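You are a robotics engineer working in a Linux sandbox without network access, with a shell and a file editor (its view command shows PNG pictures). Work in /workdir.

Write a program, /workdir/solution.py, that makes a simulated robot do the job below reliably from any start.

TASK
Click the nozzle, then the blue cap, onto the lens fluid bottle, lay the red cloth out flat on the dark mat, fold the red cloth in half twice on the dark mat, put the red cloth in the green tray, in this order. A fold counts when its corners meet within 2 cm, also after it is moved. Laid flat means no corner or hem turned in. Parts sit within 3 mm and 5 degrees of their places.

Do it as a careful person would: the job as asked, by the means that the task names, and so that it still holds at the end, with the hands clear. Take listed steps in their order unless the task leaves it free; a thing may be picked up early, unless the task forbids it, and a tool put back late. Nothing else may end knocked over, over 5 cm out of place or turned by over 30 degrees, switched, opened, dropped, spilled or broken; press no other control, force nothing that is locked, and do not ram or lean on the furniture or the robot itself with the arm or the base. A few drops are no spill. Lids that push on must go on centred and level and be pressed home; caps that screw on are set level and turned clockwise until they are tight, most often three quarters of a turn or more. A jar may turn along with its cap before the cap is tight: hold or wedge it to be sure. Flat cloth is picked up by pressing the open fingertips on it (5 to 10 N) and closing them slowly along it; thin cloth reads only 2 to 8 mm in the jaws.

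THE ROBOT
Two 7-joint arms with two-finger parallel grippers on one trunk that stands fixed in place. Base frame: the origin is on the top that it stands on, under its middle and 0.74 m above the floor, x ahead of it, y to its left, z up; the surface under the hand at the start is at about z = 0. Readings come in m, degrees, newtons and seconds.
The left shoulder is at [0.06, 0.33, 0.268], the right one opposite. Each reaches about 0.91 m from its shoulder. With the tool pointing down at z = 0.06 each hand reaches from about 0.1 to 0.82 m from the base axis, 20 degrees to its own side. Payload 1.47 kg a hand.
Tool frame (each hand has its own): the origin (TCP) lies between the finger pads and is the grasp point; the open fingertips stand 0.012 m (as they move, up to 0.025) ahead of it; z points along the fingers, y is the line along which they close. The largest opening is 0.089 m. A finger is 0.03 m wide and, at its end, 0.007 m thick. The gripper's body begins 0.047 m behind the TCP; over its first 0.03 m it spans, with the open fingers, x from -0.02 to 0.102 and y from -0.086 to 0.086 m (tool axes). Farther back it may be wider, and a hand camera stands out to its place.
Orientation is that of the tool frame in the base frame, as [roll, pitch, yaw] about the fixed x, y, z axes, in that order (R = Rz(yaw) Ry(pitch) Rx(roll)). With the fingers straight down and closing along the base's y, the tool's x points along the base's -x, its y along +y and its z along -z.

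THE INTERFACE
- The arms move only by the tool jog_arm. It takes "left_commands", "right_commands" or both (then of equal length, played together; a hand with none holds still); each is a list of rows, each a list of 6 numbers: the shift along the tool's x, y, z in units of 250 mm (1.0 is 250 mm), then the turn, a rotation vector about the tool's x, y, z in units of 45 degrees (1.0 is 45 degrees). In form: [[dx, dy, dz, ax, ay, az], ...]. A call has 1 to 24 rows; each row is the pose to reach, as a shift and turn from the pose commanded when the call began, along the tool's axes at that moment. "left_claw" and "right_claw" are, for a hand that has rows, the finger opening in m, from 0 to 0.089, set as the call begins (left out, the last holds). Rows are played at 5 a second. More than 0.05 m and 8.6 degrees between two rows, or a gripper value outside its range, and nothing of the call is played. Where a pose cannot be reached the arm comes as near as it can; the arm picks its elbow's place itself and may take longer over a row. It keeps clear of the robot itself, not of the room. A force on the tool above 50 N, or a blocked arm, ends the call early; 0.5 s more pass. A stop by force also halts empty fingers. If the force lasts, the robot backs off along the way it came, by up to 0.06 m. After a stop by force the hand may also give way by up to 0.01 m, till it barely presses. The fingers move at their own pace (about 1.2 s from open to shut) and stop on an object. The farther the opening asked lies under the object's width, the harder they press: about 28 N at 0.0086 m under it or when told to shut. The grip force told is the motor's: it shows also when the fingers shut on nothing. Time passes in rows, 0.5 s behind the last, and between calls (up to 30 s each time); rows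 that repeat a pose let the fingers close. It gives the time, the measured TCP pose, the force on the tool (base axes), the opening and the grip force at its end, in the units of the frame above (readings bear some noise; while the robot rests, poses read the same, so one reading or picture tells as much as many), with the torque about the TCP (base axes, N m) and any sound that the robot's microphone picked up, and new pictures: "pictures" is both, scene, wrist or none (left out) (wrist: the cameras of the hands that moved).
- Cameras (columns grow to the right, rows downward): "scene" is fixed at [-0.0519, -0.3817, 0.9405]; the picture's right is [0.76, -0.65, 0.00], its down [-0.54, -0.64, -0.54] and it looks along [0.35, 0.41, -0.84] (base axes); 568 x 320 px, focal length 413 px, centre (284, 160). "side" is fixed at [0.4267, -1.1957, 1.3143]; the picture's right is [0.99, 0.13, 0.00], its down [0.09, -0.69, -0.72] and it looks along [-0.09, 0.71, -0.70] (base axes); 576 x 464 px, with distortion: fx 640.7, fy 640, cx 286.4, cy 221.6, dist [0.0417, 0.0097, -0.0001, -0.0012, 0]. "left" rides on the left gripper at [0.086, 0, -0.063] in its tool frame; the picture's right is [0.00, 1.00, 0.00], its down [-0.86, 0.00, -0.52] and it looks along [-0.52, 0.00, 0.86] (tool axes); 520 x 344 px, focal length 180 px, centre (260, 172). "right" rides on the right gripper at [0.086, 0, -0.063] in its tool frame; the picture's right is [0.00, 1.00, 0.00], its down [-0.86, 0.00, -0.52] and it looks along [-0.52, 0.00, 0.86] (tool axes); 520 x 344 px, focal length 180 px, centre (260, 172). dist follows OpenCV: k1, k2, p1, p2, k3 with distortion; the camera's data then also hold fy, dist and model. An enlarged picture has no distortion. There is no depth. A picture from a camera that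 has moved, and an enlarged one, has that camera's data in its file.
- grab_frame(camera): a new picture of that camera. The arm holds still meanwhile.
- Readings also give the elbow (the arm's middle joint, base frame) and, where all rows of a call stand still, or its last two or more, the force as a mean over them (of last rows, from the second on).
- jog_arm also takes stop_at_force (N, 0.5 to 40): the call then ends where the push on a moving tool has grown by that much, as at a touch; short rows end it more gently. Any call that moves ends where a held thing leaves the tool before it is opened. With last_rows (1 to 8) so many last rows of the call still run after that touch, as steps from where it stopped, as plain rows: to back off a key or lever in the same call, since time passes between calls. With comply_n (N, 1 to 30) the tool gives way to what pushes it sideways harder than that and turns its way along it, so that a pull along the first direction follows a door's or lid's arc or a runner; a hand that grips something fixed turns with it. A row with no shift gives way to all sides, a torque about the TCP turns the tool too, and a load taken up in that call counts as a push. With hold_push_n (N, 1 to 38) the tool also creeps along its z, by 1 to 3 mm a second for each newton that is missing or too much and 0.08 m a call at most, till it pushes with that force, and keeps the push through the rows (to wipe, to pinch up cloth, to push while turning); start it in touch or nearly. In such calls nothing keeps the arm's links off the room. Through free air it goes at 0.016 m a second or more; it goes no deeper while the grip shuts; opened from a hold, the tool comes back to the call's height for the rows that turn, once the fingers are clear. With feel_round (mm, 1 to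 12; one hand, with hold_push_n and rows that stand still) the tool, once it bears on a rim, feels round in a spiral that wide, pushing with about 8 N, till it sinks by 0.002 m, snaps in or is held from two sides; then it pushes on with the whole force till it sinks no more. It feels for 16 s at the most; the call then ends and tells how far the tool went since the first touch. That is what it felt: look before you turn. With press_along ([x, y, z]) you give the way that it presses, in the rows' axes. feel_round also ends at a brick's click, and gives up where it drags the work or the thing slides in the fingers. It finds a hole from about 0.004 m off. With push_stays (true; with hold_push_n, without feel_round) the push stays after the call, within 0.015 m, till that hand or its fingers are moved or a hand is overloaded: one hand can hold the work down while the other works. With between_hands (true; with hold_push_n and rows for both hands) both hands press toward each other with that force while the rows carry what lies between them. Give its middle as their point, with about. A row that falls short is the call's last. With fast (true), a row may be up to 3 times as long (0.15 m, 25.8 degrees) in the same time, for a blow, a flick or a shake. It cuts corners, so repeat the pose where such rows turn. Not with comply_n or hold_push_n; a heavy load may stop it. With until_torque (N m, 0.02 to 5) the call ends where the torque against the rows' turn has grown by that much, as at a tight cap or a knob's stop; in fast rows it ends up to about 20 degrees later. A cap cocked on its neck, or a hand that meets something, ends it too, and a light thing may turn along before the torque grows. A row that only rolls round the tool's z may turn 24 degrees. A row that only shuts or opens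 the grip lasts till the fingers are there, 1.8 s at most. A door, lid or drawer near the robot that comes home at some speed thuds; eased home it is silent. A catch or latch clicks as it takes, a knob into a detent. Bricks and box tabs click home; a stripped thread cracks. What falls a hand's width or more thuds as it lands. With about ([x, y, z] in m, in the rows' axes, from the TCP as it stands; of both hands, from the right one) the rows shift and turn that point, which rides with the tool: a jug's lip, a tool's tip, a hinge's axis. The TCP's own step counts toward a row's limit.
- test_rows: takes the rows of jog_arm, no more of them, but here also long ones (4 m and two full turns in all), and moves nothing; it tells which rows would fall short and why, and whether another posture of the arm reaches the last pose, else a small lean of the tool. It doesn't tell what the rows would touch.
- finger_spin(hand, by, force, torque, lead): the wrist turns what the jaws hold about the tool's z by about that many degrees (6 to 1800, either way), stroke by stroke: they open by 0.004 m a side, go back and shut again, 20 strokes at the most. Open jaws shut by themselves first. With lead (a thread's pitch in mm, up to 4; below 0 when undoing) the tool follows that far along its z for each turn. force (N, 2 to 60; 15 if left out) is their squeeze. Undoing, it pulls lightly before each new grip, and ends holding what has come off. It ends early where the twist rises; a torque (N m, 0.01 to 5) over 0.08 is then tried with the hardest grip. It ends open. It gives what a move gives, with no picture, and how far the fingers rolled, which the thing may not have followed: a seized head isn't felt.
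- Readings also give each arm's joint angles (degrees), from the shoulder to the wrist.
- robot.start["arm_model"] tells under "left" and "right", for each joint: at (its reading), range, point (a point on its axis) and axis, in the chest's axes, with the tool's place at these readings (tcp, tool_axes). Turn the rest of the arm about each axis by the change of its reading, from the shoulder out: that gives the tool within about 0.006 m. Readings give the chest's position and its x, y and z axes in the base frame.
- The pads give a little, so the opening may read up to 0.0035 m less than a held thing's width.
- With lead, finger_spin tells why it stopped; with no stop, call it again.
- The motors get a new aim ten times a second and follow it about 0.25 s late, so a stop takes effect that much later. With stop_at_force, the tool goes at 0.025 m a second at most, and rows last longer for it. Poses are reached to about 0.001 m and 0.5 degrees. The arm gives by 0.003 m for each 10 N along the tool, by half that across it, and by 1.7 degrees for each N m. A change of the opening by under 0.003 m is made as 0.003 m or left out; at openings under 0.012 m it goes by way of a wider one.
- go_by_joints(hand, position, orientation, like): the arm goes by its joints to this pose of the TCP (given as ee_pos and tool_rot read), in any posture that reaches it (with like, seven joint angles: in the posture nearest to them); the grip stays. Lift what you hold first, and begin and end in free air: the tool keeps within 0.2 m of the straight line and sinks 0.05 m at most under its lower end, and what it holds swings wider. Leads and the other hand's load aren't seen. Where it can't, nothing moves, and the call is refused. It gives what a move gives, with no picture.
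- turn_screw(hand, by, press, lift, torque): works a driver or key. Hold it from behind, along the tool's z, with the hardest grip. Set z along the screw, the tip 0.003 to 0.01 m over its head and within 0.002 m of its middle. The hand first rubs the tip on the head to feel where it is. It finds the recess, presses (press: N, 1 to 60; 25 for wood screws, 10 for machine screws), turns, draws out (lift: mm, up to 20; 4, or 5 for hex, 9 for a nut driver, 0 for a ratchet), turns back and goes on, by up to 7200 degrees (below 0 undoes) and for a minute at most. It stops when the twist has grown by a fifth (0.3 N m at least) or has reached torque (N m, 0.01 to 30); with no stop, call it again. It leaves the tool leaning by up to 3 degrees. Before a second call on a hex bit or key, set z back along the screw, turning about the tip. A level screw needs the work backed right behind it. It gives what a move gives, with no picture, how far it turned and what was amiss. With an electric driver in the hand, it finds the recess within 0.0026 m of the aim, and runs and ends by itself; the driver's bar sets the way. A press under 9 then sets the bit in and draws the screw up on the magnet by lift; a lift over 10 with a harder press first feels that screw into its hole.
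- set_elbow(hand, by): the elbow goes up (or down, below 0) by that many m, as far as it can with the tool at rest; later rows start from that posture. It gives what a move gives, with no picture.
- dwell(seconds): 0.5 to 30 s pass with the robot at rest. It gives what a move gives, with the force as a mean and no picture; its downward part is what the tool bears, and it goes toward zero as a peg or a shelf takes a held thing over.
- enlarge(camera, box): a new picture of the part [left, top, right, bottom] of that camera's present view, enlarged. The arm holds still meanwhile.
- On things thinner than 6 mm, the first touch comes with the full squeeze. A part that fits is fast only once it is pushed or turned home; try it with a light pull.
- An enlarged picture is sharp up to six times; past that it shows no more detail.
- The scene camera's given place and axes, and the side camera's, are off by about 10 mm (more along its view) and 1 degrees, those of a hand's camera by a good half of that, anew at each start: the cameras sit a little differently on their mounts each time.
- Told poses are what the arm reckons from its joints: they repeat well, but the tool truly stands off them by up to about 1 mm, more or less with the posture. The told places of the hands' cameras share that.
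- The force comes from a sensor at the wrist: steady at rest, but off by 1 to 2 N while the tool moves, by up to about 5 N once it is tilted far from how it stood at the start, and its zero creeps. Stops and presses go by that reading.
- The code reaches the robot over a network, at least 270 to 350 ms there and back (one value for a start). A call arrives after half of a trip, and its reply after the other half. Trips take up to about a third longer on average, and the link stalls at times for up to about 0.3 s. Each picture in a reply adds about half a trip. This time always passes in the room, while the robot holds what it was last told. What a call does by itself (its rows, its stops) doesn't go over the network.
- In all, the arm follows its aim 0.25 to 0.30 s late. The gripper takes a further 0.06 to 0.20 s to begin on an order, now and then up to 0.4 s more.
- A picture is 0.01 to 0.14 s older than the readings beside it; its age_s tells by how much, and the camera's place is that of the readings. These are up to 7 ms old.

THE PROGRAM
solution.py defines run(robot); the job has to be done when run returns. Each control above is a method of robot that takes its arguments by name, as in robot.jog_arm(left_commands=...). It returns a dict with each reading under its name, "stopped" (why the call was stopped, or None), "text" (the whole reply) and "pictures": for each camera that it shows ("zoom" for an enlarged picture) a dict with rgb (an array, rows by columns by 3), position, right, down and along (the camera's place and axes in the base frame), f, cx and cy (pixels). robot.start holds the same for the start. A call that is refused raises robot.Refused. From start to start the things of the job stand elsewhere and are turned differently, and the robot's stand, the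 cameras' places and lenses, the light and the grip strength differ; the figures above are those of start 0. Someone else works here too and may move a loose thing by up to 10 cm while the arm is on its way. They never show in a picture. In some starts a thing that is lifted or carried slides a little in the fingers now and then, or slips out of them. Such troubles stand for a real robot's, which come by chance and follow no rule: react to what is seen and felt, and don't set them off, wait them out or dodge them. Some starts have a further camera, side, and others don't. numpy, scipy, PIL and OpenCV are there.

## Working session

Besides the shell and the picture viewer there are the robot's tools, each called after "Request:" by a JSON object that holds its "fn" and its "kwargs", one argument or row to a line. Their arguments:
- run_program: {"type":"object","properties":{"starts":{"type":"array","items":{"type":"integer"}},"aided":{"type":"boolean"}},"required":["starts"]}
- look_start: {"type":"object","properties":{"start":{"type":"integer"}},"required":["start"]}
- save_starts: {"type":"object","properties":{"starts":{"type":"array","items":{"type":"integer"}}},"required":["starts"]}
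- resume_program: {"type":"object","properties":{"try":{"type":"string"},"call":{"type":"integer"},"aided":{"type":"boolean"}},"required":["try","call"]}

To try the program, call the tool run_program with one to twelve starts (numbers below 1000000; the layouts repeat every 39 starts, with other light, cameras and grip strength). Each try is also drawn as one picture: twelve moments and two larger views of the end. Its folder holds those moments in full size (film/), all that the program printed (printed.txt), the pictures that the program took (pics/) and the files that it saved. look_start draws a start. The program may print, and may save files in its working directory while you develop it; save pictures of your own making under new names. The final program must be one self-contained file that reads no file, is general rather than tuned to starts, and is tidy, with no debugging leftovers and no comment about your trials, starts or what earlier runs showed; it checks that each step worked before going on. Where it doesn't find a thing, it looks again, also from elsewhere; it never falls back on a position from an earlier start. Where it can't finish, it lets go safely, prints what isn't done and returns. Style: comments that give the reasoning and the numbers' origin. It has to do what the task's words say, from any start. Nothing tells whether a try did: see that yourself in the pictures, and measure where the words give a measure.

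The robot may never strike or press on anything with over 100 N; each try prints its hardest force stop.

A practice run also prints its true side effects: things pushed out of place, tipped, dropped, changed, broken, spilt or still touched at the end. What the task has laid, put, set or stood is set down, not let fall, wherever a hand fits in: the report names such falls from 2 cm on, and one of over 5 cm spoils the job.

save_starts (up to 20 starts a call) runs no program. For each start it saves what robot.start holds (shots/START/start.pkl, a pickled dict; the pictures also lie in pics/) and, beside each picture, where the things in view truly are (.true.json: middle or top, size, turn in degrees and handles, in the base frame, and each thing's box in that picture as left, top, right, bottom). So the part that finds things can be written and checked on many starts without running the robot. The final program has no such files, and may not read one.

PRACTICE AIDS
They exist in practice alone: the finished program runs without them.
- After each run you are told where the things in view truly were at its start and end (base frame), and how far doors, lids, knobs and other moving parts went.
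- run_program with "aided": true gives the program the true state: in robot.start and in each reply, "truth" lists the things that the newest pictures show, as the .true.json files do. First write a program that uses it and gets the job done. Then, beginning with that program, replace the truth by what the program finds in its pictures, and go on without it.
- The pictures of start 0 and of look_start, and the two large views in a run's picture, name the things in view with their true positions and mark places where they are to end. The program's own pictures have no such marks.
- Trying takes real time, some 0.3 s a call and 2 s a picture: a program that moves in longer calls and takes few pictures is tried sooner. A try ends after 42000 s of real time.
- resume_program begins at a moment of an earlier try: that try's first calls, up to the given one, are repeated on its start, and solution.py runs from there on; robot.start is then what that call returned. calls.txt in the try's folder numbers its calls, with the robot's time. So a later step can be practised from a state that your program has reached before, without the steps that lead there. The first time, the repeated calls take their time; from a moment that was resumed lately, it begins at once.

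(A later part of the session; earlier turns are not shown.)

Request:
{"fn": "run_program", "kwargs": {
  "starts": [1,10,18,2,4,6,9,26,3,7,19,15],
  "aided": true
}}

```text
start 1: the program ran to its end; ended at 45 s after 20 calls; force stops 0; side effects: none; picture: runs/050_start1/film.png
truly, at the start (base frame, m): lens fluid bottle middle [0.261, -0.082, 0.037], turned -107.0 degrees; white dropper nozzle middle [0.107, 0.08, 0.014], turned 165.0 degrees; blue dropper cap middle [0.266, -0.152, 0.01], turned 27.0 degrees; red cloth middle [0.202, -0.256, 0.014], its own corners [[0.13, -0.196, 0.002], [0.093, -0.235, 0.001], [0.185, -0.386, 0.001], [0.312, -0.322, 0.001]], 29% lying open; dark mat top [0.355, 0.23, 0.0], turned 90.0 degrees; cloth tray top [0.499, -0.165, 0.004], turned -78.0 degrees; green tray middle [0.499, -0.165, 0.011], turned -78.0 degrees; pegged wooden platter middle [0.255, -0.57, 0.019], turned -90.0 degrees
truly, at the end (base frame, m): lens fluid bottle middle [0.261, -0.082, 0.037], turned -107.0 degrees; white dropper nozzle middle [0.107, 0.08, 0.014], turned 165.0 degrees; blue dropper cap middle [0.266, -0.152, 0.01], turned 27.0 degrees; red cloth middle [0.202, -0.256, 0.014], its own corners [[0.13, -0.196, 0.002], [0.093, -0.235, 0.001], [0.185, -0.386, 0.001], [0.312, -0.322, 0.001]], 29% lying open; dark mat top [0.355, 0.23, 0.0], turned 90.0 degrees; cloth tray top [0.499, -0.165, 0.004], turned -78.0 degrees; folded green t-shirt middle [0.255, 0.601, 0.03], turned -89.0 degrees; folded orange t-shirt middle [0.261, 0.607, 0.01], turned -91.0 degrees; green tray middle [0.499, -0.165, 0.011], turned -78.0 degrees; small yellow t-shirt middle [0.538, 0.62, 0.035], its own corners (two of the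 hem, then the upper outer ends) [[0.441, 0.599, 0.002], [0.531, 0.585, 0.001], [0.61, 0.549, 0.001], [0.504, 0.718, 0.001]], the middle of its top edge [0.636, 0.659, 0.008], 23% lying open; pegged wooden platter middle [0.255, -0.57, 0.019], turned -90.0 degrees
BUG
t44

start 10: the program ran to its end; ended at 45 s after 22 calls; force stops 0; side effects: none; picture: runs/050_start10/film.png
truly, at the start (base frame, m): lens fluid bottle middle [0.244, -0.098, 0.037], turned -67.0 degrees; white dropper nozzle middle [0.056, -0.167, 0.014], turned -65.0 degrees; blue dropper cap middle [0.172, -0.03, 0.01], turned 47.0 degrees; red cloth middle [0.238, -0.243, 0.017], its own corners [[0.153, -0.178, 0.005], [0.189, -0.248, 0.001], [0.229, -0.37, 0.001], [0.372, -0.255, 0.001]], 31% lying open; dark mat top [0.355, 0.23, 0.0], turned 90.0 degrees; cloth tray top [0.526, -0.136, 0.004], turned -94.0 degrees; pegged wooden platter middle [0.255, -0.57, 0.019], turned -90.0 degrees; iron carousel foot middle [0.265, -0.825, 0.042], turned -90.0 degrees; red spindle knob middle [0.07, -0.665, 0.01], turned 90.0 degrees; grey lens cup middle [0.07, -0.755, 0.011], turned 90.0 degrees; brass collar middle [0.07, -0.585, 0.004], turned 90.0 degrees; green tray middle [0.526, -0.136, 0.011], turned -94.0 degrees; nylon glide ring middle [0.07, -0.495, 0.006], turned 90.0 degrees; yellow-taped lens middle [0.265, -0.99, 0.024], turned -70.0 degrees; blue-taped lens middle [0.165, -0.99, 0.029], turned -80.0 degrees
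truly, at the end (base frame, m): lens fluid bottle middle [0.244, -0.098, 0.037], turned -67.0 degrees; white dropper nozzle middle [0.056, -0.167, 0.014], turned -65.0 degrees; blue dropper cap middle [0.172, -0.03, 0.01], turned 47.0 degrees; red cloth middle [0.238, -0.243, 0.017], its own corners [[0.153, -0.178, 0.005], [0.189, -0.248, 0.001], [0.229, -0.37, 0.001], [0.372, -0.255, 0.001]], 31% lying open; dark mat top [0.355, 0.23, 0.0], turned 90.0 degrees; cloth tray top [0.526, -0.136, 0.004], turned -94.0 degrees; folded green t-shirt middle [0.255, 0.601, 0.03], turned -89.0 degrees; folded orange t-shirt middle [0.261, 0.606, 0.01], turned -91.0 degrees; small yellow t-shirt middle [0.539, 0.62, 0.035], its own corners (two of the hem, then the upper outer ends) [[0.441, 0.598, 0.002], [0.531, 0.584, 0.001], [0.61, 0.549, 0.001], [0.504, 0.718, 0.001]], the middle of its top edge [0.636, 0.659, 0.008], 23% lying open; green tray middle [0.526, -0.136, 0.011], turned -94.0 degrees; pegged wooden platter middle [0.255, -0.57, 0.019], turned -90.0 degrees
BUG
t44

start 18: the program ran to its end; ended at 41 s after 20 calls; force stops 0; side effects: none; picture: runs/050_start18/film.png
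truly, at the start (base frame, m): lens fluid bottle middle [0.341, -0.112, 0.037], turned -85.0 degrees; white dropper nozzle middle [0.18, -0.125, 0.014], turned 11.0 degrees; blue dropper cap middle [0.226, -0.144, 0.01], turned 95.0 degrees; red cloth middle [0.303, -0.299, 0.016], its own corners [[0.217, -0.235, 0.01], [0.269, -0.281, 0.001], [0.283, -0.427, 0.001], [0.428, -0.292, 0.001]], 31% lying open; dark mat top [0.405, 0.18, 0.0], turned 90.0 degrees; cloth tray top [0.546, -0.173, 0.004], turned -80.0 degrees; green tray middle [0.546, -0.173, 0.011], turned -80.0 degrees; pegged wooden platter middle [0.305, -0.62, 0.019], turned -90.0 degrees; nylon glide ring middle [0.12, -0.545, 0.006], turned 90.0 degrees
truly, at the end (base frame, m): lens fluid bottle middle [0.341, -0.112, 0.037], turned -85.0 degrees; white dropper nozzle middle [0.18, -0.125, 0.014], turned 11.0 degrees; blue dropper cap middle [0.226, -0.144, 0.01], turned 95.0 degrees; red cloth middle [0.303, -0.299, 0.016], its own corners [[0.217, -0.235, 0.01], [0.269, -0.281, 0.001], [0.283, -0.427, 0.001], [0.428, -0.292, 0.001]], 31% lying open; dark mat top [0.405, 0.18, 0.0], turned 90.0 degrees; cloth tray top [0.546, -0.173, 0.004], turned -80.0 degrees; folded green t-shirt middle [0.305, 0.551, 0.03], turned -89.0 degrees; folded orange t-shirt middle [0.311, 0.556, 0.01], turned -91.0 degrees; green tray middle [0.546, -0.173, 0.011], turned -80.0 degrees; small yellow t-shirt middle [0.589, 0.57, 0.035], its own corners (two of the hem, then the upper outer ends) [[0.491, 0.548, 0.002], [0.581, 0.534, 0.001], [0.66, 0.499, 0.001], [0.554, 0.668, 0.001]], the middle of its top edge [0.686, 0.609, 0.008], 23% lying open
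BUG
t41

start 2: the program ran to its end; ended at 41 s after 22 calls; force stops 0; side effects: none; picture: runs/050_start2/film.png
truly, at the start (base frame, m): lens fluid bottle middle [0.338, -0.168, 0.037], turned -85.0 degrees; white dropper nozzle middle [0.229, -0.148, 0.014], turned 170.0 degrees; blue dropper cap middle [0.201, -0.196, 0.01], turned -138.0 degrees; red cloth middle [0.278, -0.351, 0.017], its own corners [[0.198, -0.278, 0.005], [0.236, -0.343, 0.001], [0.272, -0.481, 0.001], [0.382, -0.324, 0.003]], 29% lying open; dark mat top [0.405, 0.13, 0.0], turned 90.0 degrees; cloth tray top [0.564, -0.263, 0.004], turned -82.0 degrees; green tray middle [0.564, -0.263, 0.011], turned -82.0 degrees; pegged wooden platter middle [0.305, -0.67, 0.019], turned -90.0 degrees; window handle middle [0.779, -0.594, 0.537], turned to 0.0 degrees (shut 0.0, open 90.0)
truly, at the end (base frame, m): lens fluid bottle middle [0.338, -0.168, 0.037], turned -85.0 degrees; white dropper nozzle middle [0.229, -0.148, 0.014], turned 170.0 degrees; blue dropper cap middle [0.201, -0.196, 0.01], turned -138.0 degrees; red cloth middle [0.278, -0.351, 0.017], its own corners [[0.198, -0.278, 0.005], [0.236, -0.343, 0.001], [0.272, -0.481, 0.001], [0.382, -0.324, 0.003]], 29% lying open; dark mat top [0.405, 0.13, 0.0], turned 90.0 degrees; cloth tray top [0.564, -0.263, 0.004], turned -82.0 degrees; folded green t-shirt middle [0.305, 0.501, 0.03], turned -89.0 degrees; folded orange t-shirt middle [0.311, 0.506, 0.01], turned -91.0 degrees; green tray middle [0.564, -0.263, 0.011], turned -82.0 degrees; small yellow t-shirt middle [0.589, 0.52, 0.035], its own corners (two of the hem, then the upper outer ends) [[0.491, 0.498, 0.002], [0.581, 0.484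, 0.001], [0.66, 0.449, 0.001], [0.554, 0.618, 0.001]], the middle of its top edge [0.686, 0.559, 0.008], 23% lying open
truly, parts that move: window handle turns from 0 (shut) to 90 (open) degrees: 0 at the start, 0 to 0 on the way, 0 at the end
BUG
t41

start 4: the program ran to its end; ended at 39 s after 20 calls; force stops 0; side effects: none; picture: runs/050_start4/film.png
truly, at the start (base frame, m): lens fluid bottle middle [0.334, -0.086, 0.037], turned -135.0 degrees; white dropper nozzle middle [0.213, -0.155, 0.014], turned 49.0 degrees; blue dropper cap middle [0.15, -0.017, 0.01], turned 162.0 degrees; red cloth middle [0.255, -0.299, 0.017], its own corners [[0.171, -0.231, 0.006], [0.192, -0.301, 0.001], [0.268, -0.43, 0.001], [0.379, -0.32, 0.003]], 28% lying open; dark mat top [0.405, 0.18, 0.0], turned 90.0 degrees; cloth tray top [0.546, -0.214, 0.004], turned -85.0 degrees; green tray middle [0.546, -0.214, 0.011], turned -85.0 degrees; pegged wooden platter middle [0.305, -0.62, 0.019], turned -90.0 degrees; nylon glide ring middle [0.12, -0.545, 0.006], turned 90.0 degrees
truly, at the end (base frame, m): lens fluid bottle middle [0.334, -0.086, 0.037], turned -135.0 degrees; white dropper nozzle middle [0.213, -0.155, 0.014], turned 49.0 degrees; blue dropper cap middle [0.15, -0.017, 0.01], turned 162.0 degrees; red cloth middle [0.255, -0.299, 0.017], its own corners [[0.171, -0.231, 0.006], [0.192, -0.301, 0.001], [0.268, -0.43, 0.001], [0.379, -0.32, 0.003]], 28% lying open; dark mat top [0.405, 0.18, 0.0], turned 90.0 degrees; cloth tray top [0.546, -0.214, 0.004], turned -85.0 degrees; folded green t-shirt middle [0.305, 0.551, 0.03], turned -89.0 degrees; folded orange t-shirt middle [0.311, 0.556, 0.01], turned -91.0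 degrees; green tray middle [0.546, -0.214, 0.011], turned -85.0 degrees; small yellow t-shirt middle [0.589, 0.57, 0.035], its own corners (two of the hem, then the upper outer ends) [[0.491, 0.548, 0.002], [0.581, 0.534, 0.001], [0.66, 0.499, 0.001], [0.554, 0.668, 0.001]], the middle of its top edge [0.686, 0.609, 0.008], 23% lying open
BUG
t39

start 6: the program ran to its end; ended at 40 s after 22 calls; force stops 0; side effects: none; picture: runs/050_start6/film.png
truly, at the start (base frame, m): lens fluid bottle middle [0.087, -0.083, 0.037], turned -135.0 degrees; white dropper nozzle middle [0.427, -0.238, 0.014], turned -159.0 degrees; blue dropper cap middle [0.332, -0.188, 0.01], turned -167.0 degrees; red cloth middle [0.278, -0.404, 0.015], its own corners [[0.204, -0.356, 0.004], [0.234, -0.415, 0.001], [0.267, -0.542, 0.002], [0.395, -0.456, 0.001]], 29% lying open; dark mat top [0.405, 0.08, 0.0], turned 90.0 degrees; cloth tray top [0.594, -0.203, 0.004], turned -88.0 degrees; green tray middle [0.594, -0.203, 0.011], turned -88.0 degrees
truly, at the end (base frame, m): lens fluid bottle middle [0.087, -0.083, 0.037], turned -135.0 degrees; white dropper nozzle middle [0.427, -0.238, 0.014], turned -159.0 degrees; blue dropper cap middle [0.332, -0.188, 0.01], turned -167.0 degrees; red cloth middle [0.278, -0.404, 0.015], its own corners [[0.204, -0.356, 0.004], [0.234, -0.415, 0.001], [0.267, -0.542, 0.002], [0.395, -0.456, 0.001]], 29% lying open; dark mat top [0.405, 0.08, 0.0], turned 90.0 degrees; cloth tray top [0.594, -0.203, 0.004], turned -88.0 degrees; folded green t-shirt middle [0.305, 0.451, 0.03], turned -89.0 degrees; folded orange t-shirt middle [0.311, 0.457, 0.01], turned -91.0 degrees; green tray middle [0.594, -0.203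, 0.011], turned -88.0 degrees; small yellow t-shirt middle [0.588, 0.47, 0.035], its own corners (two of the hem, then the upper outer ends) [[0.491, 0.449, 0.002], [0.581, 0.435, 0.001], [0.66, 0.4, 0.001], [0.554, 0.568, 0.001]], the middle of its top edge [0.686, 0.509, 0.008], 23% lying open
BUG
t40

start 9: the program ran to its end; ended at 44 s after 22 calls; force stops 0; side effects: none; picture: runs/050_start9/film.png
truly, at the start (base frame, m): lens fluid bottle middle [0.299, -0.079, 0.037], turned 71.0 degrees; white dropper nozzle middle [0.197, -0.188, 0.014], turned -138.0 degrees; blue dropper cap middle [0.156, -0.074, 0.01], turned 0.0 degrees; red cloth middle [0.264, -0.3, 0.014], its own corners [[0.196, -0.225, 0.005], [0.151, -0.284, 0.02], [0.261, -0.441, 0.001], [0.383, -0.36, 0.001]], 32% lying open; dark mat top [0.405, 0.18, 0.0], turned 90.0 degrees; cloth tray top [0.584, -0.097, 0.004], turned -70.0 degrees; green tray middle [0.584, -0.097, 0.011], turned -70.0 degrees; pegged wooden platter middle [0.305, -0.62, 0.019], turned -90.0 degrees; window handle middle [0.779, -0.544, 0.537], turned to 0.0 degrees (shut 0.0, open 90.0)
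truly, at the end (base frame, m): lens fluid bottle middle [0.299, -0.079, 0.037], turned 71.0 degrees; white dropper nozzle middle [0.197, -0.188, 0.014], turned -138.0 degrees; blue dropper cap middle [0.156, -0.074, 0.01], turned 0.0 degrees; red cloth middle [0.264, -0.3, 0.014], its own corners [[0.196, -0.225, 0.005], [0.151, -0.284, 0.02], [0.261, -0.441, 0.001], [0.383, -0.36, 0.001]], 32% lying open; dark mat top [0.405, 0.18, 0.0], turned 90.0 degrees; cloth tray top [0.584, -0.097, 0.004], turned -70.0 degrees; folded green t-shirt middle [0.305, 0.551, 0.03], turned -89.0 degrees; folded orange t-shirt middle [0.311, 0.556, 0.01], turned -91.0 degrees; small yellow t-shirt middle [0.589, 0.57, 0.035], its own corners (two of the hem, then the upper outer ends) [[0.491, 0.548, 0.002], [0.581, 0.534, 0.001], [0.66, 0.499, 0.001], [0.554, 0.668, 0.001]], the middle of its top edge [0.686, 0.609, 0.008], 23% lying open; green tray middle [0.584, -0.097, 0.011], turned -70.0 degrees
truly, parts that move: window handle turns from 0 (shut) to 90 (open) degrees: 0 at the start, 0 to 0 on the way, 0 at the end
BUG
t43

start 26: the program ran to its end; ended at 42 s after 20 calls; force stops 0; side effects: none; picture: runs/050_start26/film.png
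truly, at the start (base frame, m): lens fluid bottle middle [0.131, -0.023, 0.037], turned 113.0 degrees; white dropper nozzle middle [0.32, -0.08, 0.014], turned 135.0 degrees; blue dropper cap middle [0.187, -0.176, 0.01], turned 23.0 degrees; red cloth middle [0.303, -0.299, 0.016], its own corners [[0.217, -0.235, 0.01], [0.269, -0.281, 0.001], [0.283, -0.427, 0.001], [0.428, -0.292, 0.001]], 31% lying open; dark mat top [0.405, 0.18, 0.0], turned 90.0 degrees; cloth tray top [0.537, -0.179, 0.004], turned -77.0 degrees; pegged wooden platter middle [0.305, -0.62, 0.019], turned -90.0 degrees; green tray middle [0.537, -0.179, 0.011], turned -77.0 degrees
truly, at the end (base frame, m): lens fluid bottle middle [0.131, -0.023, 0.037], turned 113.0 degrees; white dropper nozzle middle [0.32, -0.08, 0.014], turned 135.0 degrees; blue dropper cap middle [0.187, -0.176, 0.01], turned 23.0 degrees; red cloth middle [0.303, -0.299, 0.016], its own corners [[0.217, -0.235, 0.01], [0.269, -0.281, 0.001], [0.283, -0.427, 0.001], [0.428, -0.292, 0.001]], 31% lying open; dark mat top [0.405, 0.18, 0.0], turned 90.0 degrees; cloth tray top [0.537, -0.179, 0.004], turned -77.0 degrees; folded green t-shirt middle [0.305, 0.551, 0.03], turned -89.0 degrees; folded orange t-shirt middle [0.311, 0.557, 0.01], turned -91.0 degrees; green tray middle [0.537, -0.179, 0.011], turned -77.0 degrees; small yellow t-shirt middle [0.588, 0.57, 0.035], its own corners (two of the hem, then the upper outer ends) [[0.491, 0.549, 0.002], [0.581, 0.535, 0.001], [0.66, 0.5, 0.001], [0.554, 0.668, 0.001]], the middle of its top edge [0.686, 0.609, 0.008], 23% lying open
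BUG
t41

start 3: the program ran to its end; ended at 45 s after 22 calls; force stops 0; side effects: none; picture: runs/050_start3/film.png
truly, at the start (base frame, m): lens fluid bottle middle [0.364, -0.093, 0.037], turned 169.0 degrees; white dropper nozzle middle [0.146, -0.059, 0.014], turned 163.0 degrees; blue dropper cap middle [0.216, -0.139, 0.01], turned -54.0 degrees; red cloth middle [0.258, -0.297, 0.015], its own corners [[0.187, -0.221, 0.002], [0.149, -0.289, 0.017], [0.249, -0.437, 0.001], [0.346, -0.272, 0.001]], 31% lying open; dark mat top [0.405, 0.18, 0.0], turned 90.0 degrees; cloth tray top [0.601, -0.198, 0.004], turned -91.0 degrees; green tray middle [0.601, -0.198, 0.011], turned -91.0 degrees; pegged wooden platter middle [0.305, -0.62, 0.019], turned -90.0 degrees
truly, at the end (base frame, m): lens fluid bottle middle [0.364, -0.093, 0.037], turned 169.0 degrees; white dropper nozzle middle [0.146, -0.059, 0.014], turned 163.0 degrees; blue dropper cap middle [0.216, -0.139, 0.01], turned -54.0 degrees; red cloth middle [0.258, -0.297, 0.015], its own corners [[0.187, -0.221, 0.002], [0.149, -0.289, 0.017], [0.249, -0.437, 0.001], [0.346, -0.272, 0.001]], 31% lying open; dark mat top [0.405, 0.18, 0.0], turned 90.0 degrees; cloth tray top [0.601, -0.198, 0.004], turned -91.0 degrees; folded green t-shirt middle [0.305, 0.551, 0.03], turned -89.0 degrees; folded orange t-shirt middle [0.311, 0.557, 0.01], turned -91.0 degrees; green tray middle [0.601, -0.198, 0.011], turned -91.0 degrees; small yellow t-shirt middle [0.588, 0.57, 0.035], its own corners (two of the hem, then the upper outer ends) [[0.491, 0.549, 0.002], [0.581, 0.535, 0.001], [0.66, 0.5, 0.001], [0.554, 0.668, 0.001]], the middle of its top edge [0.686, 0.609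, 0.008], 23% lying open
BUG
t45

start 7: the program ran to its end; ended at 42 s after 22 calls; force stops 0; side effects: none; picture: runs/050_start7/film.png
truly, at the start (base frame, m): lens fluid bottle middle [0.282, -0.086, 0.037], turned -90.0 degrees; white dropper nozzle middle [0.219, -0.109, 0.014], turned 65.0 degrees; blue dropper cap middle [0.157, -0.174, 0.01], turned -83.0 degrees; red cloth middle [0.253, -0.299, 0.016], its own corners [[0.167, -0.235, 0.01], [0.219, -0.281, 0.001], [0.233, -0.427, 0.001], [0.378, -0.292, 0.001]], 31% lying open; dark mat top [0.355, 0.18, 0.0], turned 90.0 degrees; cloth tray top [0.527, -0.219, 0.004], turned -115.0 degrees; pegged wooden platter middle [0.255, -0.62, 0.019], turned -90.0 degrees; green tray middle [0.527, -0.219, 0.011], turned -115.0 degrees
truly, at the end (base frame, m): lens fluid bottle middle [0.282, -0.086, 0.037], turned -90.0 degrees; white dropper nozzle middle [0.219, -0.109, 0.014], turned 65.0 degrees; blue dropper cap middle [0.157, -0.174, 0.01], turned -83.0 degrees; red cloth middle [0.253, -0.299, 0.016], its own corners [[0.167, -0.235, 0.01], [0.219, -0.281, 0.001], [0.233, -0.427, 0.001], [0.378, -0.292, 0.001]], 31% lying open; dark mat top [0.355, 0.18, 0.0], turned 90.0 degrees; cloth tray top [0.527, -0.219, 0.004], turned -115.0 degrees; folded green t-shirt middle [0.255, 0.551, 0.03], turned -89.0 degrees; folded orange t-shirt middle [0.261, 0.557, 0.01], turned -91.0 degrees; green tray middle [0.527, -0.219, 0.011], turned -115.0 degrees; small yellow t-shirt middle [0.538, 0.57, 0.035], its own corners (two of the hem, then the upper outer ends) [[0.441, 0.549, 0.002], [0.531, 0.535, 0.001], [0.61, 0.499, 0.001], [0.504, 0.668, 0.001]], the middle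 of its top edge [0.636, 0.609, 0.008], 23% lying open
BUG
t42

start 19: the program ran to its end; ended at 42 s after 20 calls; force stops 0; side effects: none; picture: runs/050_start19/film.png
truly, at the start (base frame, m): lens fluid bottle middle [0.21, -0.084, 0.037], turned 160.0 degrees; white dropper nozzle middle [0.317, -0.089, 0.014], turned 106.0 degrees; blue dropper cap middle [0.065, -0.077, 0.01], turned 168.0 degrees; red cloth middle [0.282, -0.295, 0.016], its own corners [[0.199, -0.232, 0.001], [0.243, -0.3, 0.003], [0.268, -0.424, 0.001], [0.416, -0.324, 0.001]], 31% lying open; dark mat top [0.405, 0.18, 0.0], turned 90.0 degrees; cloth tray top [0.569, -0.175, 0.004], turned -67.0 degrees; pegged wooden platter middle [0.305, -0.62, 0.019], turned -90.0 degrees; window handle middle [0.779, -0.543, 0.537], turned to 0.0 degrees (shut 0.0, open 90.0); green tray middle [0.569, -0.175, 0.011], turned -67.0 degrees
truly, at the end (base frame, m): lens fluid bottle middle [0.21, -0.084, 0.037], turned 160.0 degrees; white dropper nozzle middle [0.317, -0.089, 0.014], turned 106.0 degrees; blue dropper cap middle [0.065, -0.077, 0.01], turned 168.0 degrees; red cloth middle [0.282, -0.295, 0.016], its own corners [[0.199, -0.232, 0.001], [0.243, -0.3, 0.003], [0.268, -0.424, 0.001], [0.416, -0.324, 0.001]], 31% lying open; dark mat top [0.405, 0.18, 0.0], turned 90.0 degrees; cloth tray top [0.569, -0.175, 0.004], turned -67.0 degrees; folded green t-shirt middle [0.305, 0.551, 0.03], turned -89.0 degrees; folded orange t-shirt middle [0.311, 0.557, 0.01], turned -91.0 degrees; green tray middle [0.569, -0.175, 0.011], turned -67.0 degrees; small yellow t-shirt middle [0.588, 0.57, 0.035], its own corners (two of the hem, then the upper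 outer ends) [[0.491, 0.549, 0.002], [0.581, 0.535, 0.001], [0.66, 0.5, 0.001], [0.554, 0.668, 0.001]], the middle of its top edge [0.686, 0.609, 0.008], 23% lying open
truly, parts that move: window handle turns from 0 (shut) to 90 (open) degrees: 0 at the start, 0 to 0 on the way, 0 at the end
BUG
t42

start 15: the program ran to its end; ended at 40 s after 20 calls; force stops 0; side effects: none; picture: runs/050_start15/film.png
truly, at the start (base frame, m): lens fluid bottle middle [0.134, -0.22, 0.037], turned 87.0 degrees; white dropper nozzle middle [0.225, -0.201, 0.014], turned -90.0 degrees; blue dropper cap middle [0.09, -0.108, 0.01], turned 108.0 degrees; red cloth middle [0.253, -0.349, 0.016], its own corners [[0.167, -0.285, 0.01], [0.219, -0.331, 0.001], [0.233, -0.477, 0.001], [0.378, -0.342, 0.001]], 31% lying open; dark mat top [0.355, 0.13, 0.0], turned 90.0 degrees; cloth tray top [0.478, -0.17, 0.004], turned -106.0 degrees; green tray middle [0.478, -0.17, 0.011], turned -106.0 degrees; pegged wooden platter middle [0.255, -0.67, 0.019], turned -90.0 degrees
truly, at the end (base frame, m): lens fluid bottle middle [0.134, -0.22, 0.037], turned 87.0 degrees; white dropper nozzle middle [0.225, -0.201, 0.014], turned -90.0 degrees; blue dropper cap middle [0.09, -0.108, 0.01], turned 108.0 degrees; red cloth middle [0.253, -0.349, 0.016], its own corners [[0.167, -0.285, 0.01], [0.219, -0.331, 0.001], [0.233, -0.477, 0.001], [0.378, -0.342, 0.001]], 31% lying open; dark mat top [0.355, 0.13, 0.0], turned 90.0 degrees; cloth tray top [0.478, -0.17, 0.004], turned -106.0 degrees; folded green t-shirt middle [0.255, 0.501, 0.03], turned -89.0 degrees; folded orange t-shirt middle [0.261, 0.507, 0.01], turned -91.0 degrees; green tray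 middle [0.478, -0.17, 0.011], turned -106.0 degrees; small yellow t-shirt middle [0.538, 0.52, 0.035], its own corners (two of the hem, then the upper outer ends) [[0.441, 0.499, 0.002], [0.531, 0.485, 0.001], [0.61, 0.449, 0.001], [0.504, 0.618, 0.001]], the middle of its top edge [0.636, 0.559, 0.008], 23% lying open
BUG
t40
```

```bash
cd /workdir && grep -A14 EXC runs/050_start1/log.txt | cut -c1-200; cat dev/flatten.py
```

```text
EXC Traceback (most recent call last):
  File "solution.py", line 2241, in run
    bench.survey()
    ~~~~~~~~~~~~^^
  File "solution.py", line 937, in survey
    return self.find_tray()
           ~~~~~~~~~~~~~~^^
  File "solution.py", line 950, in find_tray
    LOG("TRAY", tray.middle, tray.yaw, tray.size, tr(self, "green tray"))  #DEV
                                                  ^^
NameError: name 'tr' is not defined. Did you mean: 'str'?

  #18 jog_arm t41.5 real28 {} | l n1 [0.2602, 0.5899, 0.2802] F[0.0, -0.2, 0.1] w0.0888 g0.1 J[-50, -30, -2, 136, -1, 74, -41] 
  #19 jog_arm t42.6 real29 {} | r n1 [0.389, -0.12, 0.3366] F[0.1, 0.0, 0.3] w0.0888 g0.1 J[33, -27, 4, 129, -8, 67, 39] 
  #20 go_by_joints t44.3 real30 {'hand': 'right'} | r n0 [0.3293, -0.2703, 0.3002] F[0.0, 0.1, 0.0] w0.0888 g0.0 J[12, -41, 0, 140, 0, 81, 12] 


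def grips_at(shape, tip, toward):
    """Places to pinch a tip, each with the azimuth of the ridge that the jaws will raise; the best first."""
    arms = sorted(tip.arms, key=lambda arm: -arm @ toward)
    if 72 < tip.angle < 108 and (tip.chance > 0.3 or shape.is_doubled()):
        # A square corner is taken just inside one hem, best with the ridge along the line that will be
        # pulled taut; a tab stays under the outer finger, which later draws the ridge out again.
        # So near the hems the jaws would take both layers of a doubled cloth; farther in they take the top one.
        inset = 0.016 * shape.is_doubled()
        grips = [(tip.xy + along * (0.013 + inset) + across * (0.031 + inset), azimuth(-along))
                 for along, across in (arms, arms[::-1])]
        grips = [grip for grip in grips if shape.depth(grip[0]) > 0.007]
        if grips:
            return grips
    # Otherwise go in toward the bulk of the cloth nearby: a crease made close to a corner stays as a dog-ear.
    cloth = shape.plan.place(np.argwhere(shape.mask)[::5, ::-1])
    inward = unit(cloth[np.linalg.norm(cloth - tip.xy, axis=1) < 0.06].mean(axis=0) - tip.xy)
    if tip.angle > 140:
        return [(tip.xy + inward * 0.031, azimuth(inward) + 90 + turn) for turn in (0, 30, -30)]
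    return [(tip.xy + inward * 0.045, azimuth(-inward) + turn) for turn in (0, 35, -35)]


def pair_worth(shape, a, b):
    """How well two tips promise to open the cloth. Best are the two ends of one hem."""
    length, worth = dist(a.xy, b.xy), 0.0
    for tip, other in ((a, b), (b, a)):
        aside = np.degrees(np.arccos(np.clip(max(arm @ unit(other.xy - tip.xy) for arm in tip.arms), -1, 1)))
        worth += tip.chance * np.interp(aside, (12, 35), (2.0, 1.0))
    # Tips farther apart than a hem is long would fold the cloth to a triangle.
    return worth + np.interp(length, (0.15, 0.27, 0.305, 0.33), (0.0, 1.0, 1.0, -0.5 if shape.area < 0.4 * SIDE ** 2 else -2.5))


def hem_pairs(shape, corner):
    """(worth, corner, point) for points part of the way along a corner's two hems.

    Hung from such a pair, the cloth lets the corner's other hem fall straight, which brings out the next corner.
    """
    for way, length in itertools.product((1, -1), (0.17, 0.2, 0.145)):
        along = shape.follow(corner, way)
        beyond = along[np.linalg.norm(shape.line[along] - corner.xy, axis=1) > length]
        if len(beyond):
            point = Tip(shape, beyond[0])
            point.angle, point.chance = 180, 0.0
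            point.k = "h"  #DEV
            # Of a heap, hardly any other tip is what it seems.
            yield 2 * corner.chance + 8 * min(shape.straight_run(corner, way), 0.15) - 3 * abs(length - 0.17) \
                + (0.7 if shape.area < 0.4 * SIDE ** 2 else -0.4), corner, point


class Flattener(ClothWork):
    """Lays the cloth out flat on the mat."""

    ROUNDS = 60

    def __init__(self, bench):
        super().__init__(bench)
        self.random = np.random.default_rng(0)
        self.last_held, self.missed, self.last_area, self.chanciness = [], [], 0.0, 0.0
        self.swept, self.pulls, self.slides, self.turned = [], 0, [], False
        # The flat cloth is to lie as far right as tray and bottle allow, for the right arm's reach.
        mat = self.room.mat
        for y in np.arange(max(mat.middle[1] - 0.06, 0.10), mat.middle[1] + 0.08, 0.01):
            sheet = Rectangle((0.41, y), 0, (SIDE + 0.08, SIDE))
            hem = np.linspace(*sheet.corners()[2:], 9)
            if self.room.tray.outside(hem).min() > 0.04 and sheet.outside(self.room.things["bottle"]) > 0.07:
                break
        self.place = sheet.middle

    def lay_flat(self, folded=None):
        """Spread the cloth by its best corners until it lies open, then sweep out what is left.

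        After a fold that failed, it is spread anew in any case, and not by the places given as folded.
        """
        self.swept, self.pulls, self.slides, self.turned = [], 0, [], False
        self.last_held, self.missed, self.last_area, self.chanciness = [], list(folded or []), 0.0, 0.0
        for count in range(self.ROUNDS):
            shape = self.view(tag="flat")
            try:
                if count == 0 and folded is not None:
                    self.hang_anew(shape, False, False)
                elif not self.improve(shape, 0.0001 * max(count - 15, 0)):
                    return shape
            except Setback as setback:
                print("Trying again:", setback)
        raise Failed("the cloth would not lie flat")

    def improve(self, shape, slack):
        """Do the one thing that the cloth needs most. False if it lies flat already.

        Creases add up with handling and shorten the cloth, so its measures may fall short by some slack.
        """
        on_mat = self.room.mat.outside(shape.line).max() < 0 < self.room.tray.outside(shape.line).min() - 0.005
        # Turned over, the cloth has the strip that was held lying on its top, and is that much shorter.
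        area, side = (0.66, 0.18) if self.turned else (0.8, 0.22)
        lies_open = shape.area > area * SIDE ** 2 and shape.sides.min() > side and shape.missing.max() < 0.05
        if lies_open and not on_mat and self.slide(shape, self.place - shape.middle):
            return True
        if on_mat and lies_open:
            faults = self.faults(shape)
            LOG("FAULTS", [(round(1000 * f[0]), f[1], f[2]) for f in faults if f[0] > 0.008])  #DEV
            if self.sweep_worst(shape, faults):
                return True
            # Creases shorten a lane a little, but a turned hem costs 5 % of the area and a turned corner 10 mm.
            if max(faults)[0] < 0.015 and shape.missing.max() < 0.012:
                self.pulls += 1
                if self.pulls <= 3 and self.square_up(shape):
                    return True
                if shape.diagonals.min() > DIAGONAL - 0.01 - slack and shape.area > (SIDE - 0.0007 - slack) ** 2 \
                        and shape.hems.min() > SIDE - 0.01 - slack and shape.missing.max() < 0.0095 + slack / 2:
                    return False
        # What sweeping leaves is folded under. A large flap falls open when the cloth hangs; a
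        # small one has set, and has to come to the top.
        stuck = shape.area < self.last_area + 0.03 * SIDE ** 2
        self.hang_anew(shape, stuck, on_mat and lies_open and len(self.swept) > 0 and (stuck or shape.missing.max() < 0.025))
        return True

    def hang_anew(self, shape, stuck, turn_over):
        """Spread the cloth by two tips, or if no two can be had, fetch it by one."""
        plans = self.plan_spread(shape, stuck, turn_over, self.last_held)
        self.swept, self.pulls, self.slides, self.turned = [], 0, [], turn_over
        self.last_held, self.last_area = [], 0.0 if turn_over else shape.area
        for poses, path, way in itertools.islice(plans, 3):
            if self.feasible(poses, path):
                return self.spread(poses, path, way)
        self.fetch(shape)

    def slide(self, shape, by):
        """Drag the open cloth along the mat, pressing on its leading corner. False if that can't be done."""
        if len(self.slides) >= 2 or any(by @ before < 0 for before in self.slides):
            return False
        corner = max(shape.corners, key=lambda corner: corner @ by)
        xy, options = corner + unit(shape.middle - corner) * 0.045, []
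        for hand, turn in itertools.product(HANDS, range(0, 360, 45)):
            poses = [by_fingertips(hand, place, arm_azimuth(hand, xy) + turn) for place in (xy, xy + by)]
            room = min(self.grip_room({hand: pose}) for pose in poses)
            room = min(room, self.room.margin({**self.bench.parking, **above({hand: poses[0]})}))
            options.append((min(room, 0.015) - strain({hand: poses[0]}), room, hand, *poses))
        _, room, hand, first, last = max(options, key=lambda option: option[0])
        LOG("SLIDE room %.3f" % room, hand, xy, by)  #DEV
        if room < 0:
            return False
        self.slides.append(by)
        mark(self, [xy, xy + by], "slide")  #DEV
        self.hover({hand: first})
        self.set_on({hand: first}, 0.012)
        self.bench.stay([hand], 2, hold_push_n=4)
        self.bench.shift([hand], by, speed=0.05, rest=1, hold_push_n=4)
        self.withdraw([hand])
        self.room.things["cloth"] = shape.middle + by
        self.swept = [(xy + by, way, shortfall) for xy, way, shortfall in self.swept]
        return True

    def feasible(self, poses, path):
        """Bring the hands over their grips, and ask the robot whether it could go on from there."""
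        try:
            self.hover(poses)
        except Setback:
            return False
        return self.bench.can_go({hand: [poses[hand]] + steps for hand, steps in by_hand(path).items()})

    def fetch(self, shape):
        """Lift the cloth by one tip, so that it unfolds by its weight, and draw it out on the mat."""
        options = []
        for tip in shape.tips:
            worth = tip.chance + 0.2 * self.random.random()
            for xy, ridge in grips_at(shape, tip, tip.arms[0])[:2]:
                for hand in HANDS:
                    for yaw in (ridge, ridge + 180):
                        pose = astride(hand, xy, yaw)
                        # In the end the cloth trails behind the hand as it lay, with the same face up.
                        last = pose.yaw + wrap(azimuth(-self.DRAW[hand]) - azimuth(tip.inward))
                        twist = abs(last - arm_azimuth(hand, self.place))
                        if self.grip_room({hand: pose}) > 0:
                            cost = np.linalg.norm(pose.lean) / 30 + max(twist - 100, 0) / 200 + arm_radius(hand, xy)
                            options.append((worth - cost - 30 * strain({hand: pose}), hand, pose, last))
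        if not options:
            raise Failed("the cloth shows no tip to take it by")
        _, hand, pose, last = max(options, key=lambda option: option[0])
        mark(self, [pose.xy], "fetch " + hand[0])  #DEV
        self.hover({hand: pose})
        if self.pinch({hand: pose}):
            self.draw_out(hand, last)
        else:
            self.withdraw([hand])

    DRAW = {"left": heading(80), "right": heading(-80)}     # each hand draws toward its own side

    def draw_out(self, hand, yaw):
        """Carry the cloth, hanging from one hand, to the other side of the mat and draw it back across."""
        bench, way = self.bench, self.DRAW[hand]
        held = bench.aim[hand].but(lean=(0, 0))
        yaw = np.clip(yaw, *(arm_azimuth(hand, self.place) + np.array([-125, 125])))
        middle = self.room.mat.middle
        ends = [Pose(self.place + way * 0.15 + (-0.05, 0.03 + aside), 0.03, yaw) for aside in np.arange(0, 0.08, 0.01)]
        end = max(ends, key=lambda end: min(self.room.margin({hand: within_reach(hand, end.but(xy=end.xy + way * 0.02))}), 0.008)).xy
        start = end - way * 0.335
        start[1] = np.clip(start[1], middle[1] - 0.13, bench.parking["left"].xy[1] - 0.22)
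        # Hanging by a corner the cloth is 0.41 m long; from 0.54 m it clears the bottle.
        high = [held.but(z=0.25), held.but(z=0.54), Pose((held.xy + start) / 2, 0.54, (held.yaw + yaw) / 2),
                Pose(start, 0.48, yaw)]
        self.carry([{hand: pose} for pose in high], rest=5)
        low = [Pose(start + way * 0.01, 0.40, yaw)] + [Pose(end + way * run, z, yaw) for run, z in ((-0.025, 0.07), (0.005, 0.045), (0, 0.03))]
        self.carry([{hand: pose} for pose in low], speed=0.15)
        self.unpinch([hand], way)
        self.room.things["cloth"] = self.place

    def plan_spread(self, shape, stuck, turn_over, last_held):
        """Grips on pairs of tips that the two hands can take, with the way to carry them; the most promising first."""
        offers = [(pair_worth(shape, a, b), a, b) for a, b in itertools.combinations(shape.tips, 2)]
        offers += [pair for tip in shape.tips if tip.chance > 0.4 and not turn_over for pair in hem_pairs(shape, tip)]
        pairs = []
        for worth, a, b in offers:
            # The same two tips again would only bring the same result.
            again = sum(min(dist(xy, a.xy), dist(xy, b.xy)) < 0.07 for xy in last_held) == 2
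            missed = sum(min(dist(xy, a.xy), dist(xy, b.xy)) < 0.05 for xy in self.missed)
            if dist(a.xy, b.xy) > 0.12 and worth > 0:
                pairs.append((worth + self.chanciness * self.random.random() - 2.0 * (again and stuck) - missed, a, b))
        self.chanciness = min(self.chanciness + 0.1, 0.5)
        for _, a, b in sorted(pairs, key=lambda pair: -pair[0])[:12]:
            ways = [*self.ways_to_hang(shape, a, b, turn_over), *self.ways_to_hang(shape, b, a, turn_over)]
            if ways:
                LOG("PAIR", a.k, b.k, round(dist(a.xy, b.xy), 2), "worth %.2f" % _, "over", turn_over)  #DEV
                yield max(ways, key=lambda option: option[0])[1:]

    def stances(self, shape, hand, tip, toward):
        """(cost, pose) for the ways in which a hand can stand on a tip."""
        for rank, (xy, ridge) in enumerate(grips_at(shape, tip, toward)):
            for flip, lean in itertools.product((0, 180), (0, 12)):
                # Hands that stand close have to lean away from each other.
                pose = astride(hand, xy, ridge + flip, heading(ridge) * lean * np.sign(heading(ridge) @ toward))
                if self.grip_room({hand: pose}) > 0.002:
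                    yield rank / 200 + flip / 90000 + np.linalg.norm(pose.lean) / 1500, pose

    def ways_to_hang(self, shape, left, right, turn_over):
        """Workable ways (score, grips, path, direction of the lay) for these tips in these hands."""
        line = unit(left.xy - right.xy)
        if abs(wrap(90 - azimuth(line))) > 115:
            return
        stances = itertools.product(self.stances(shape, "left", left, -line), self.stances(shape, "right", right, line))
        grips = ((a + b, dict(zip(HANDS, poses))) for (a, b), poses in
                 sorted((tuple(zip(*pair)) for pair in stances), key=lambda pair: sum(pair[0])))
        for cost, poses in itertools.islice((grip for grip in grips if self.grip_room(grip[1]) > 0.002), 6):
            # Drawn on the way that it already trails, the cloth keeps the same face up.
            middle, turn = midpoint(poses), wrap(90 - bearing(poses))
            way = 1 if ((middle - shape.middle) @ heading(-turn) > -0.02) != turn_over else -1
            hang = np.array([0.225 if way > 0 else self.room.mat.middle[0] + 0.18, self.place[1]])
            # Off the mat the cloth goes up first, to pass over the bottle.
            shares = np.linspace(0, 1, 7) ** (1 if self.room.mat.outside(shape.middle) < 0 else 2.2)
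            path = [carried(upright(poses), middle + (hang - middle) * t, z, turn * t)
                    for t, z in zip(shares, (0.14, 0.25, 0.36, 0.38, 0.38, 0.38, 0.38))]
            # Near the end of its range a wrist stops turning along, and the cloth twists instead.
            twist = 0.0
            for step, share in zip(path, shares):
                for hand, limits in (("left", (-150, 140)), ("right", (-105, 190))):
                    free, middle_yaw = step[hand].yaw, arm_azimuth(hand, step[hand].xy)
                    yaw = free + (np.clip(free, *limits) - free) * min(1, 3 * share)
                    step[hand].yaw = np.clip(yaw, middle_yaw - 163, middle_yaw + 163)
                    twist = max(twist, abs(step[hand].yaw - free))
            steps = [poses] + [eased(step) for step in path]
            halfway = [{hand: a[hand].toward(b[hand], 0.5) for hand in HANDS} for a, b in zip(steps, steps[1:])]
            room = min(self.path_room(path), *(self.room.margin(step) + 0.005 for step in halfway))
            if room > 0.002:
                room = min(room, 0.01) + min(self.path_room(self.lay_path(path[-1], way, self.place[1])[-1:]), 0) / 2
                yield room - (abs(turn) + 10 * twist) / 30000 - cost, poses, path, way

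    @staticmethod
    def lay_path(poses, way, y):
        """Steps that draw the hanging cloth down; the last is where the hands end after letting go.

        It hangs 0.25 m long, and drawing it 0.035 m farther than that pulls it straight. The hands
        land moving a little backward, so that the tab beyond the jaws is not tucked under.
        """
        return [carried(upright(poses), np.array([midpoint(poses)[0] + way * run, y]), z)
                for run, z in ((0.01, 0.29), (0.225, 0.08), (0.285, 0.045), (0.282, 0.03), (0.305, 0.03))]

    def pull_taut(self):
        """Part the hands until the cloth between them pulls with 2 N, then ease off."""
        bench = self.bench
        poses = dict(bench.aim)
        middle, z = midpoint(poses), poses["left"].z
        # Grips on opposite corners are 0.35 m apart; a pull along that line would skew the weave.
        bench.move(carried(poses, middle, z, wider=0.34 - width(poses)), speed=0.025, stop_at_force=2)
        return carried(poses, middle, z, wider=width(bench.aim) - 0.005 - width(poses))

    def spread(self, poses, path, way):
        """Hang the cloth from two tips, pull them apart and draw it down flat across the mat."""
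        bench = self.bench
        mark(self, [p.xy for p in poses.values()], "way %d" % way)  #DEV
        held = self.pinch(poses)
        self.missed = [] if len(held) == 2 else self.missed + [poses[hand].xy for hand in HANDS if hand not in held]
        if len(held) < 2:
            return self.unpinch(HANDS)
        self.carry(path)
        taut = self.pull_taut()
        held = self.holding(HANDS)
        LOG("TAUT %.3f" % width(taut), held)  #DEV
        if len(held) < 2:
            for hand in HANDS:
                if hand not in held:
                    bench.park(hand)
            for hand in held:
                self.draw_out(hand, bench.aim[hand].yaw)
            return
        bench.move(taut, rest=5)
        lays = [self.lay_path(taut, way, self.place[1] + aside) for aside in np.arange(0, 0.09, 0.01)]
        lay = max(lays, key=lambda lay: min(self.path_room(lay[1:]), 0.008))
        # The arms cut corners, so they rest before they turn back.
        self.carry(lay[:3], speed=0.15, rest=1)
        self.carry(lay[3:4], speed=0.06)
        self.last_held = [pose.xy for pose in lay[-1].values()]
        self.unpinch(HANDS, (way, 0))
        self.room.things["cloth"] = midpoint(lay[-1]) - (way * 0.13, 0)

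    def faults(self, shape):
        """(shortfall, side, share) for the lanes along both hems and the middle, toward each side."""
        return [(SIDE - np.ptp(shape.span(*shape.lane(side, share))), side, share)
                for side in range(4) for share in (0.02, 0.5, 0.98)]

    def sweep_worst(self, shape, faults):
        """Sweep along the lane that falls shortest, unless that has proved of no use. True if anything was done."""
        options, swept = [], self.swept
        for shortfall, side, share in faults:
            start, end = shape.lane(side, share)
            # The fault lies at the end where the outline falls back, or else where the shading is uneven.
            cut = dist(start, end) - shape.span(start, end)[1]
            start, end = shape.lane(side, np.clip(share, 0.06, 0.94))
            way = unit(end - start)
            rough = shape.roughness(end - way * 0.08, end - way * 0.006)
            in_vain = [was for xy, along, was in swept if was < shortfall + 0.004
                       and dist(xy, end) < 0.06 and (along @ way > 0.7 or shortfall > 0.014)]
            if shortfall > 0.008 and not in_vain and sum(was < shortfall + 0.004 for _, _, was in swept[-2:]) < 2:
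                options.append((shortfall + 2 * cut + rough / 50, shortfall, start, end))
        if not options or len(swept) >= 8:
            return False
        options.sort(key=lambda option: -option[0])
        for rank, (_, shortfall, start, end) in enumerate(options):
            way, length = unit(end - start), dist(start, end)
            # The finger starts behind the free edge of anything that is folded back, as far as the
            # 0.125 m between the hands allow, and runs out past the hem.
            pin = np.clip(length - 0.2, 0.022, 0.045)
            begin = max(length - shortfall - 0.035, pin + 0.125)
            if self.sweep(*(start + way * run for run in (pin, begin, min(SIDE + 0.012, length + 0.07))), shape.middle):
                swept.append((end, way, shortfall))
                return True
            # Where the hands have no room for the worst fault, the cloth is moved.
            if rank == 0 and shortfall > 0.012 and self.slide(shape, 0.04 * unit(self.place + (0, 0.03) - end)):
                return True
        return False

    def sweep(self, pin, start, end, middle):
        """Hold the cloth down with one hand and slide the other's fingertips over it. False if they can't."""
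        bench, way, options = self.bench, unit(end - start), []
        inward = left_of(way) * np.sign(left_of(way) @ (middle - pin))
        for hand, (inset, back) in itertools.product(HANDS, ((0.0, 0), (0.0, 14), (0.03, 14))):
            # The hand that holds may lean back toward its shoulder, out of the other arm's way.
            held = heading(arm_azimuth(OTHER[hand], pin)) * back
            for lean, side, turn in np.ndindex(3, 2, 4):
                poses = {hand: by_fingertips(hand, start, azimuth(way) + 90 + 180 * side, way * 12 * lean),
                         OTHER[hand]: by_fingertips(OTHER[hand], pin + inward * inset, azimuth(way) + 90 * turn, held)}
                last = within_reach(hand, poses[hand].but(xy=poses[hand].xy + end - start))
                room = min(self.grip_room(poses), self.grip_room({**poses, hand: last}))
                options.append((min(room, 0.015) - strain(poses) - inset / 3 - (room < 0), room, hand, poses, last))
        _, room, hand, poses, last = max(options, key=lambda option: option[0])
        LOG("SWEEP room %.3f" % room, hand, start, end)  #DEV
        if room < 0:
            return False
        mark(self, [start, end], "sweep")  #DEV
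        self.hover(poses)
        self.set_on(poses, 0.012)
        bench.stay([OTHER[hand]], 3, hold_push_n=8)
        bench.stay([hand], 2, hold_push_n=3)
        bench.move({hand: last.but(z=bench.aim[hand].z)}, speed=0.04, rest=1, hold_push_n=3)
        self.withdraw(HANDS)
        return True

    def square_up(self, shape):
        """Pull the shorter diagonal out: a woven cloth keeps a skew, which would part the folded corners."""
        diagonals = shape.diagonals
        LOG("SKEW", diagonals)  #DEV
        if np.ptp(diagonals) < 0.007 and diagonals.min() > DIAGONAL - 0.008:
            return False
        ends = shape.corners[int(np.argmin(diagonals))::2]
        for a, b in (ends, ends[::-1]):
            way = unit(b - a)
            if self.sweep(a + way * 0.04, b - way * 0.04, b + way * (np.ptp(diagonals) / 2 + 0.006 - 0.04), shape.middle):
                return True
        return False
```

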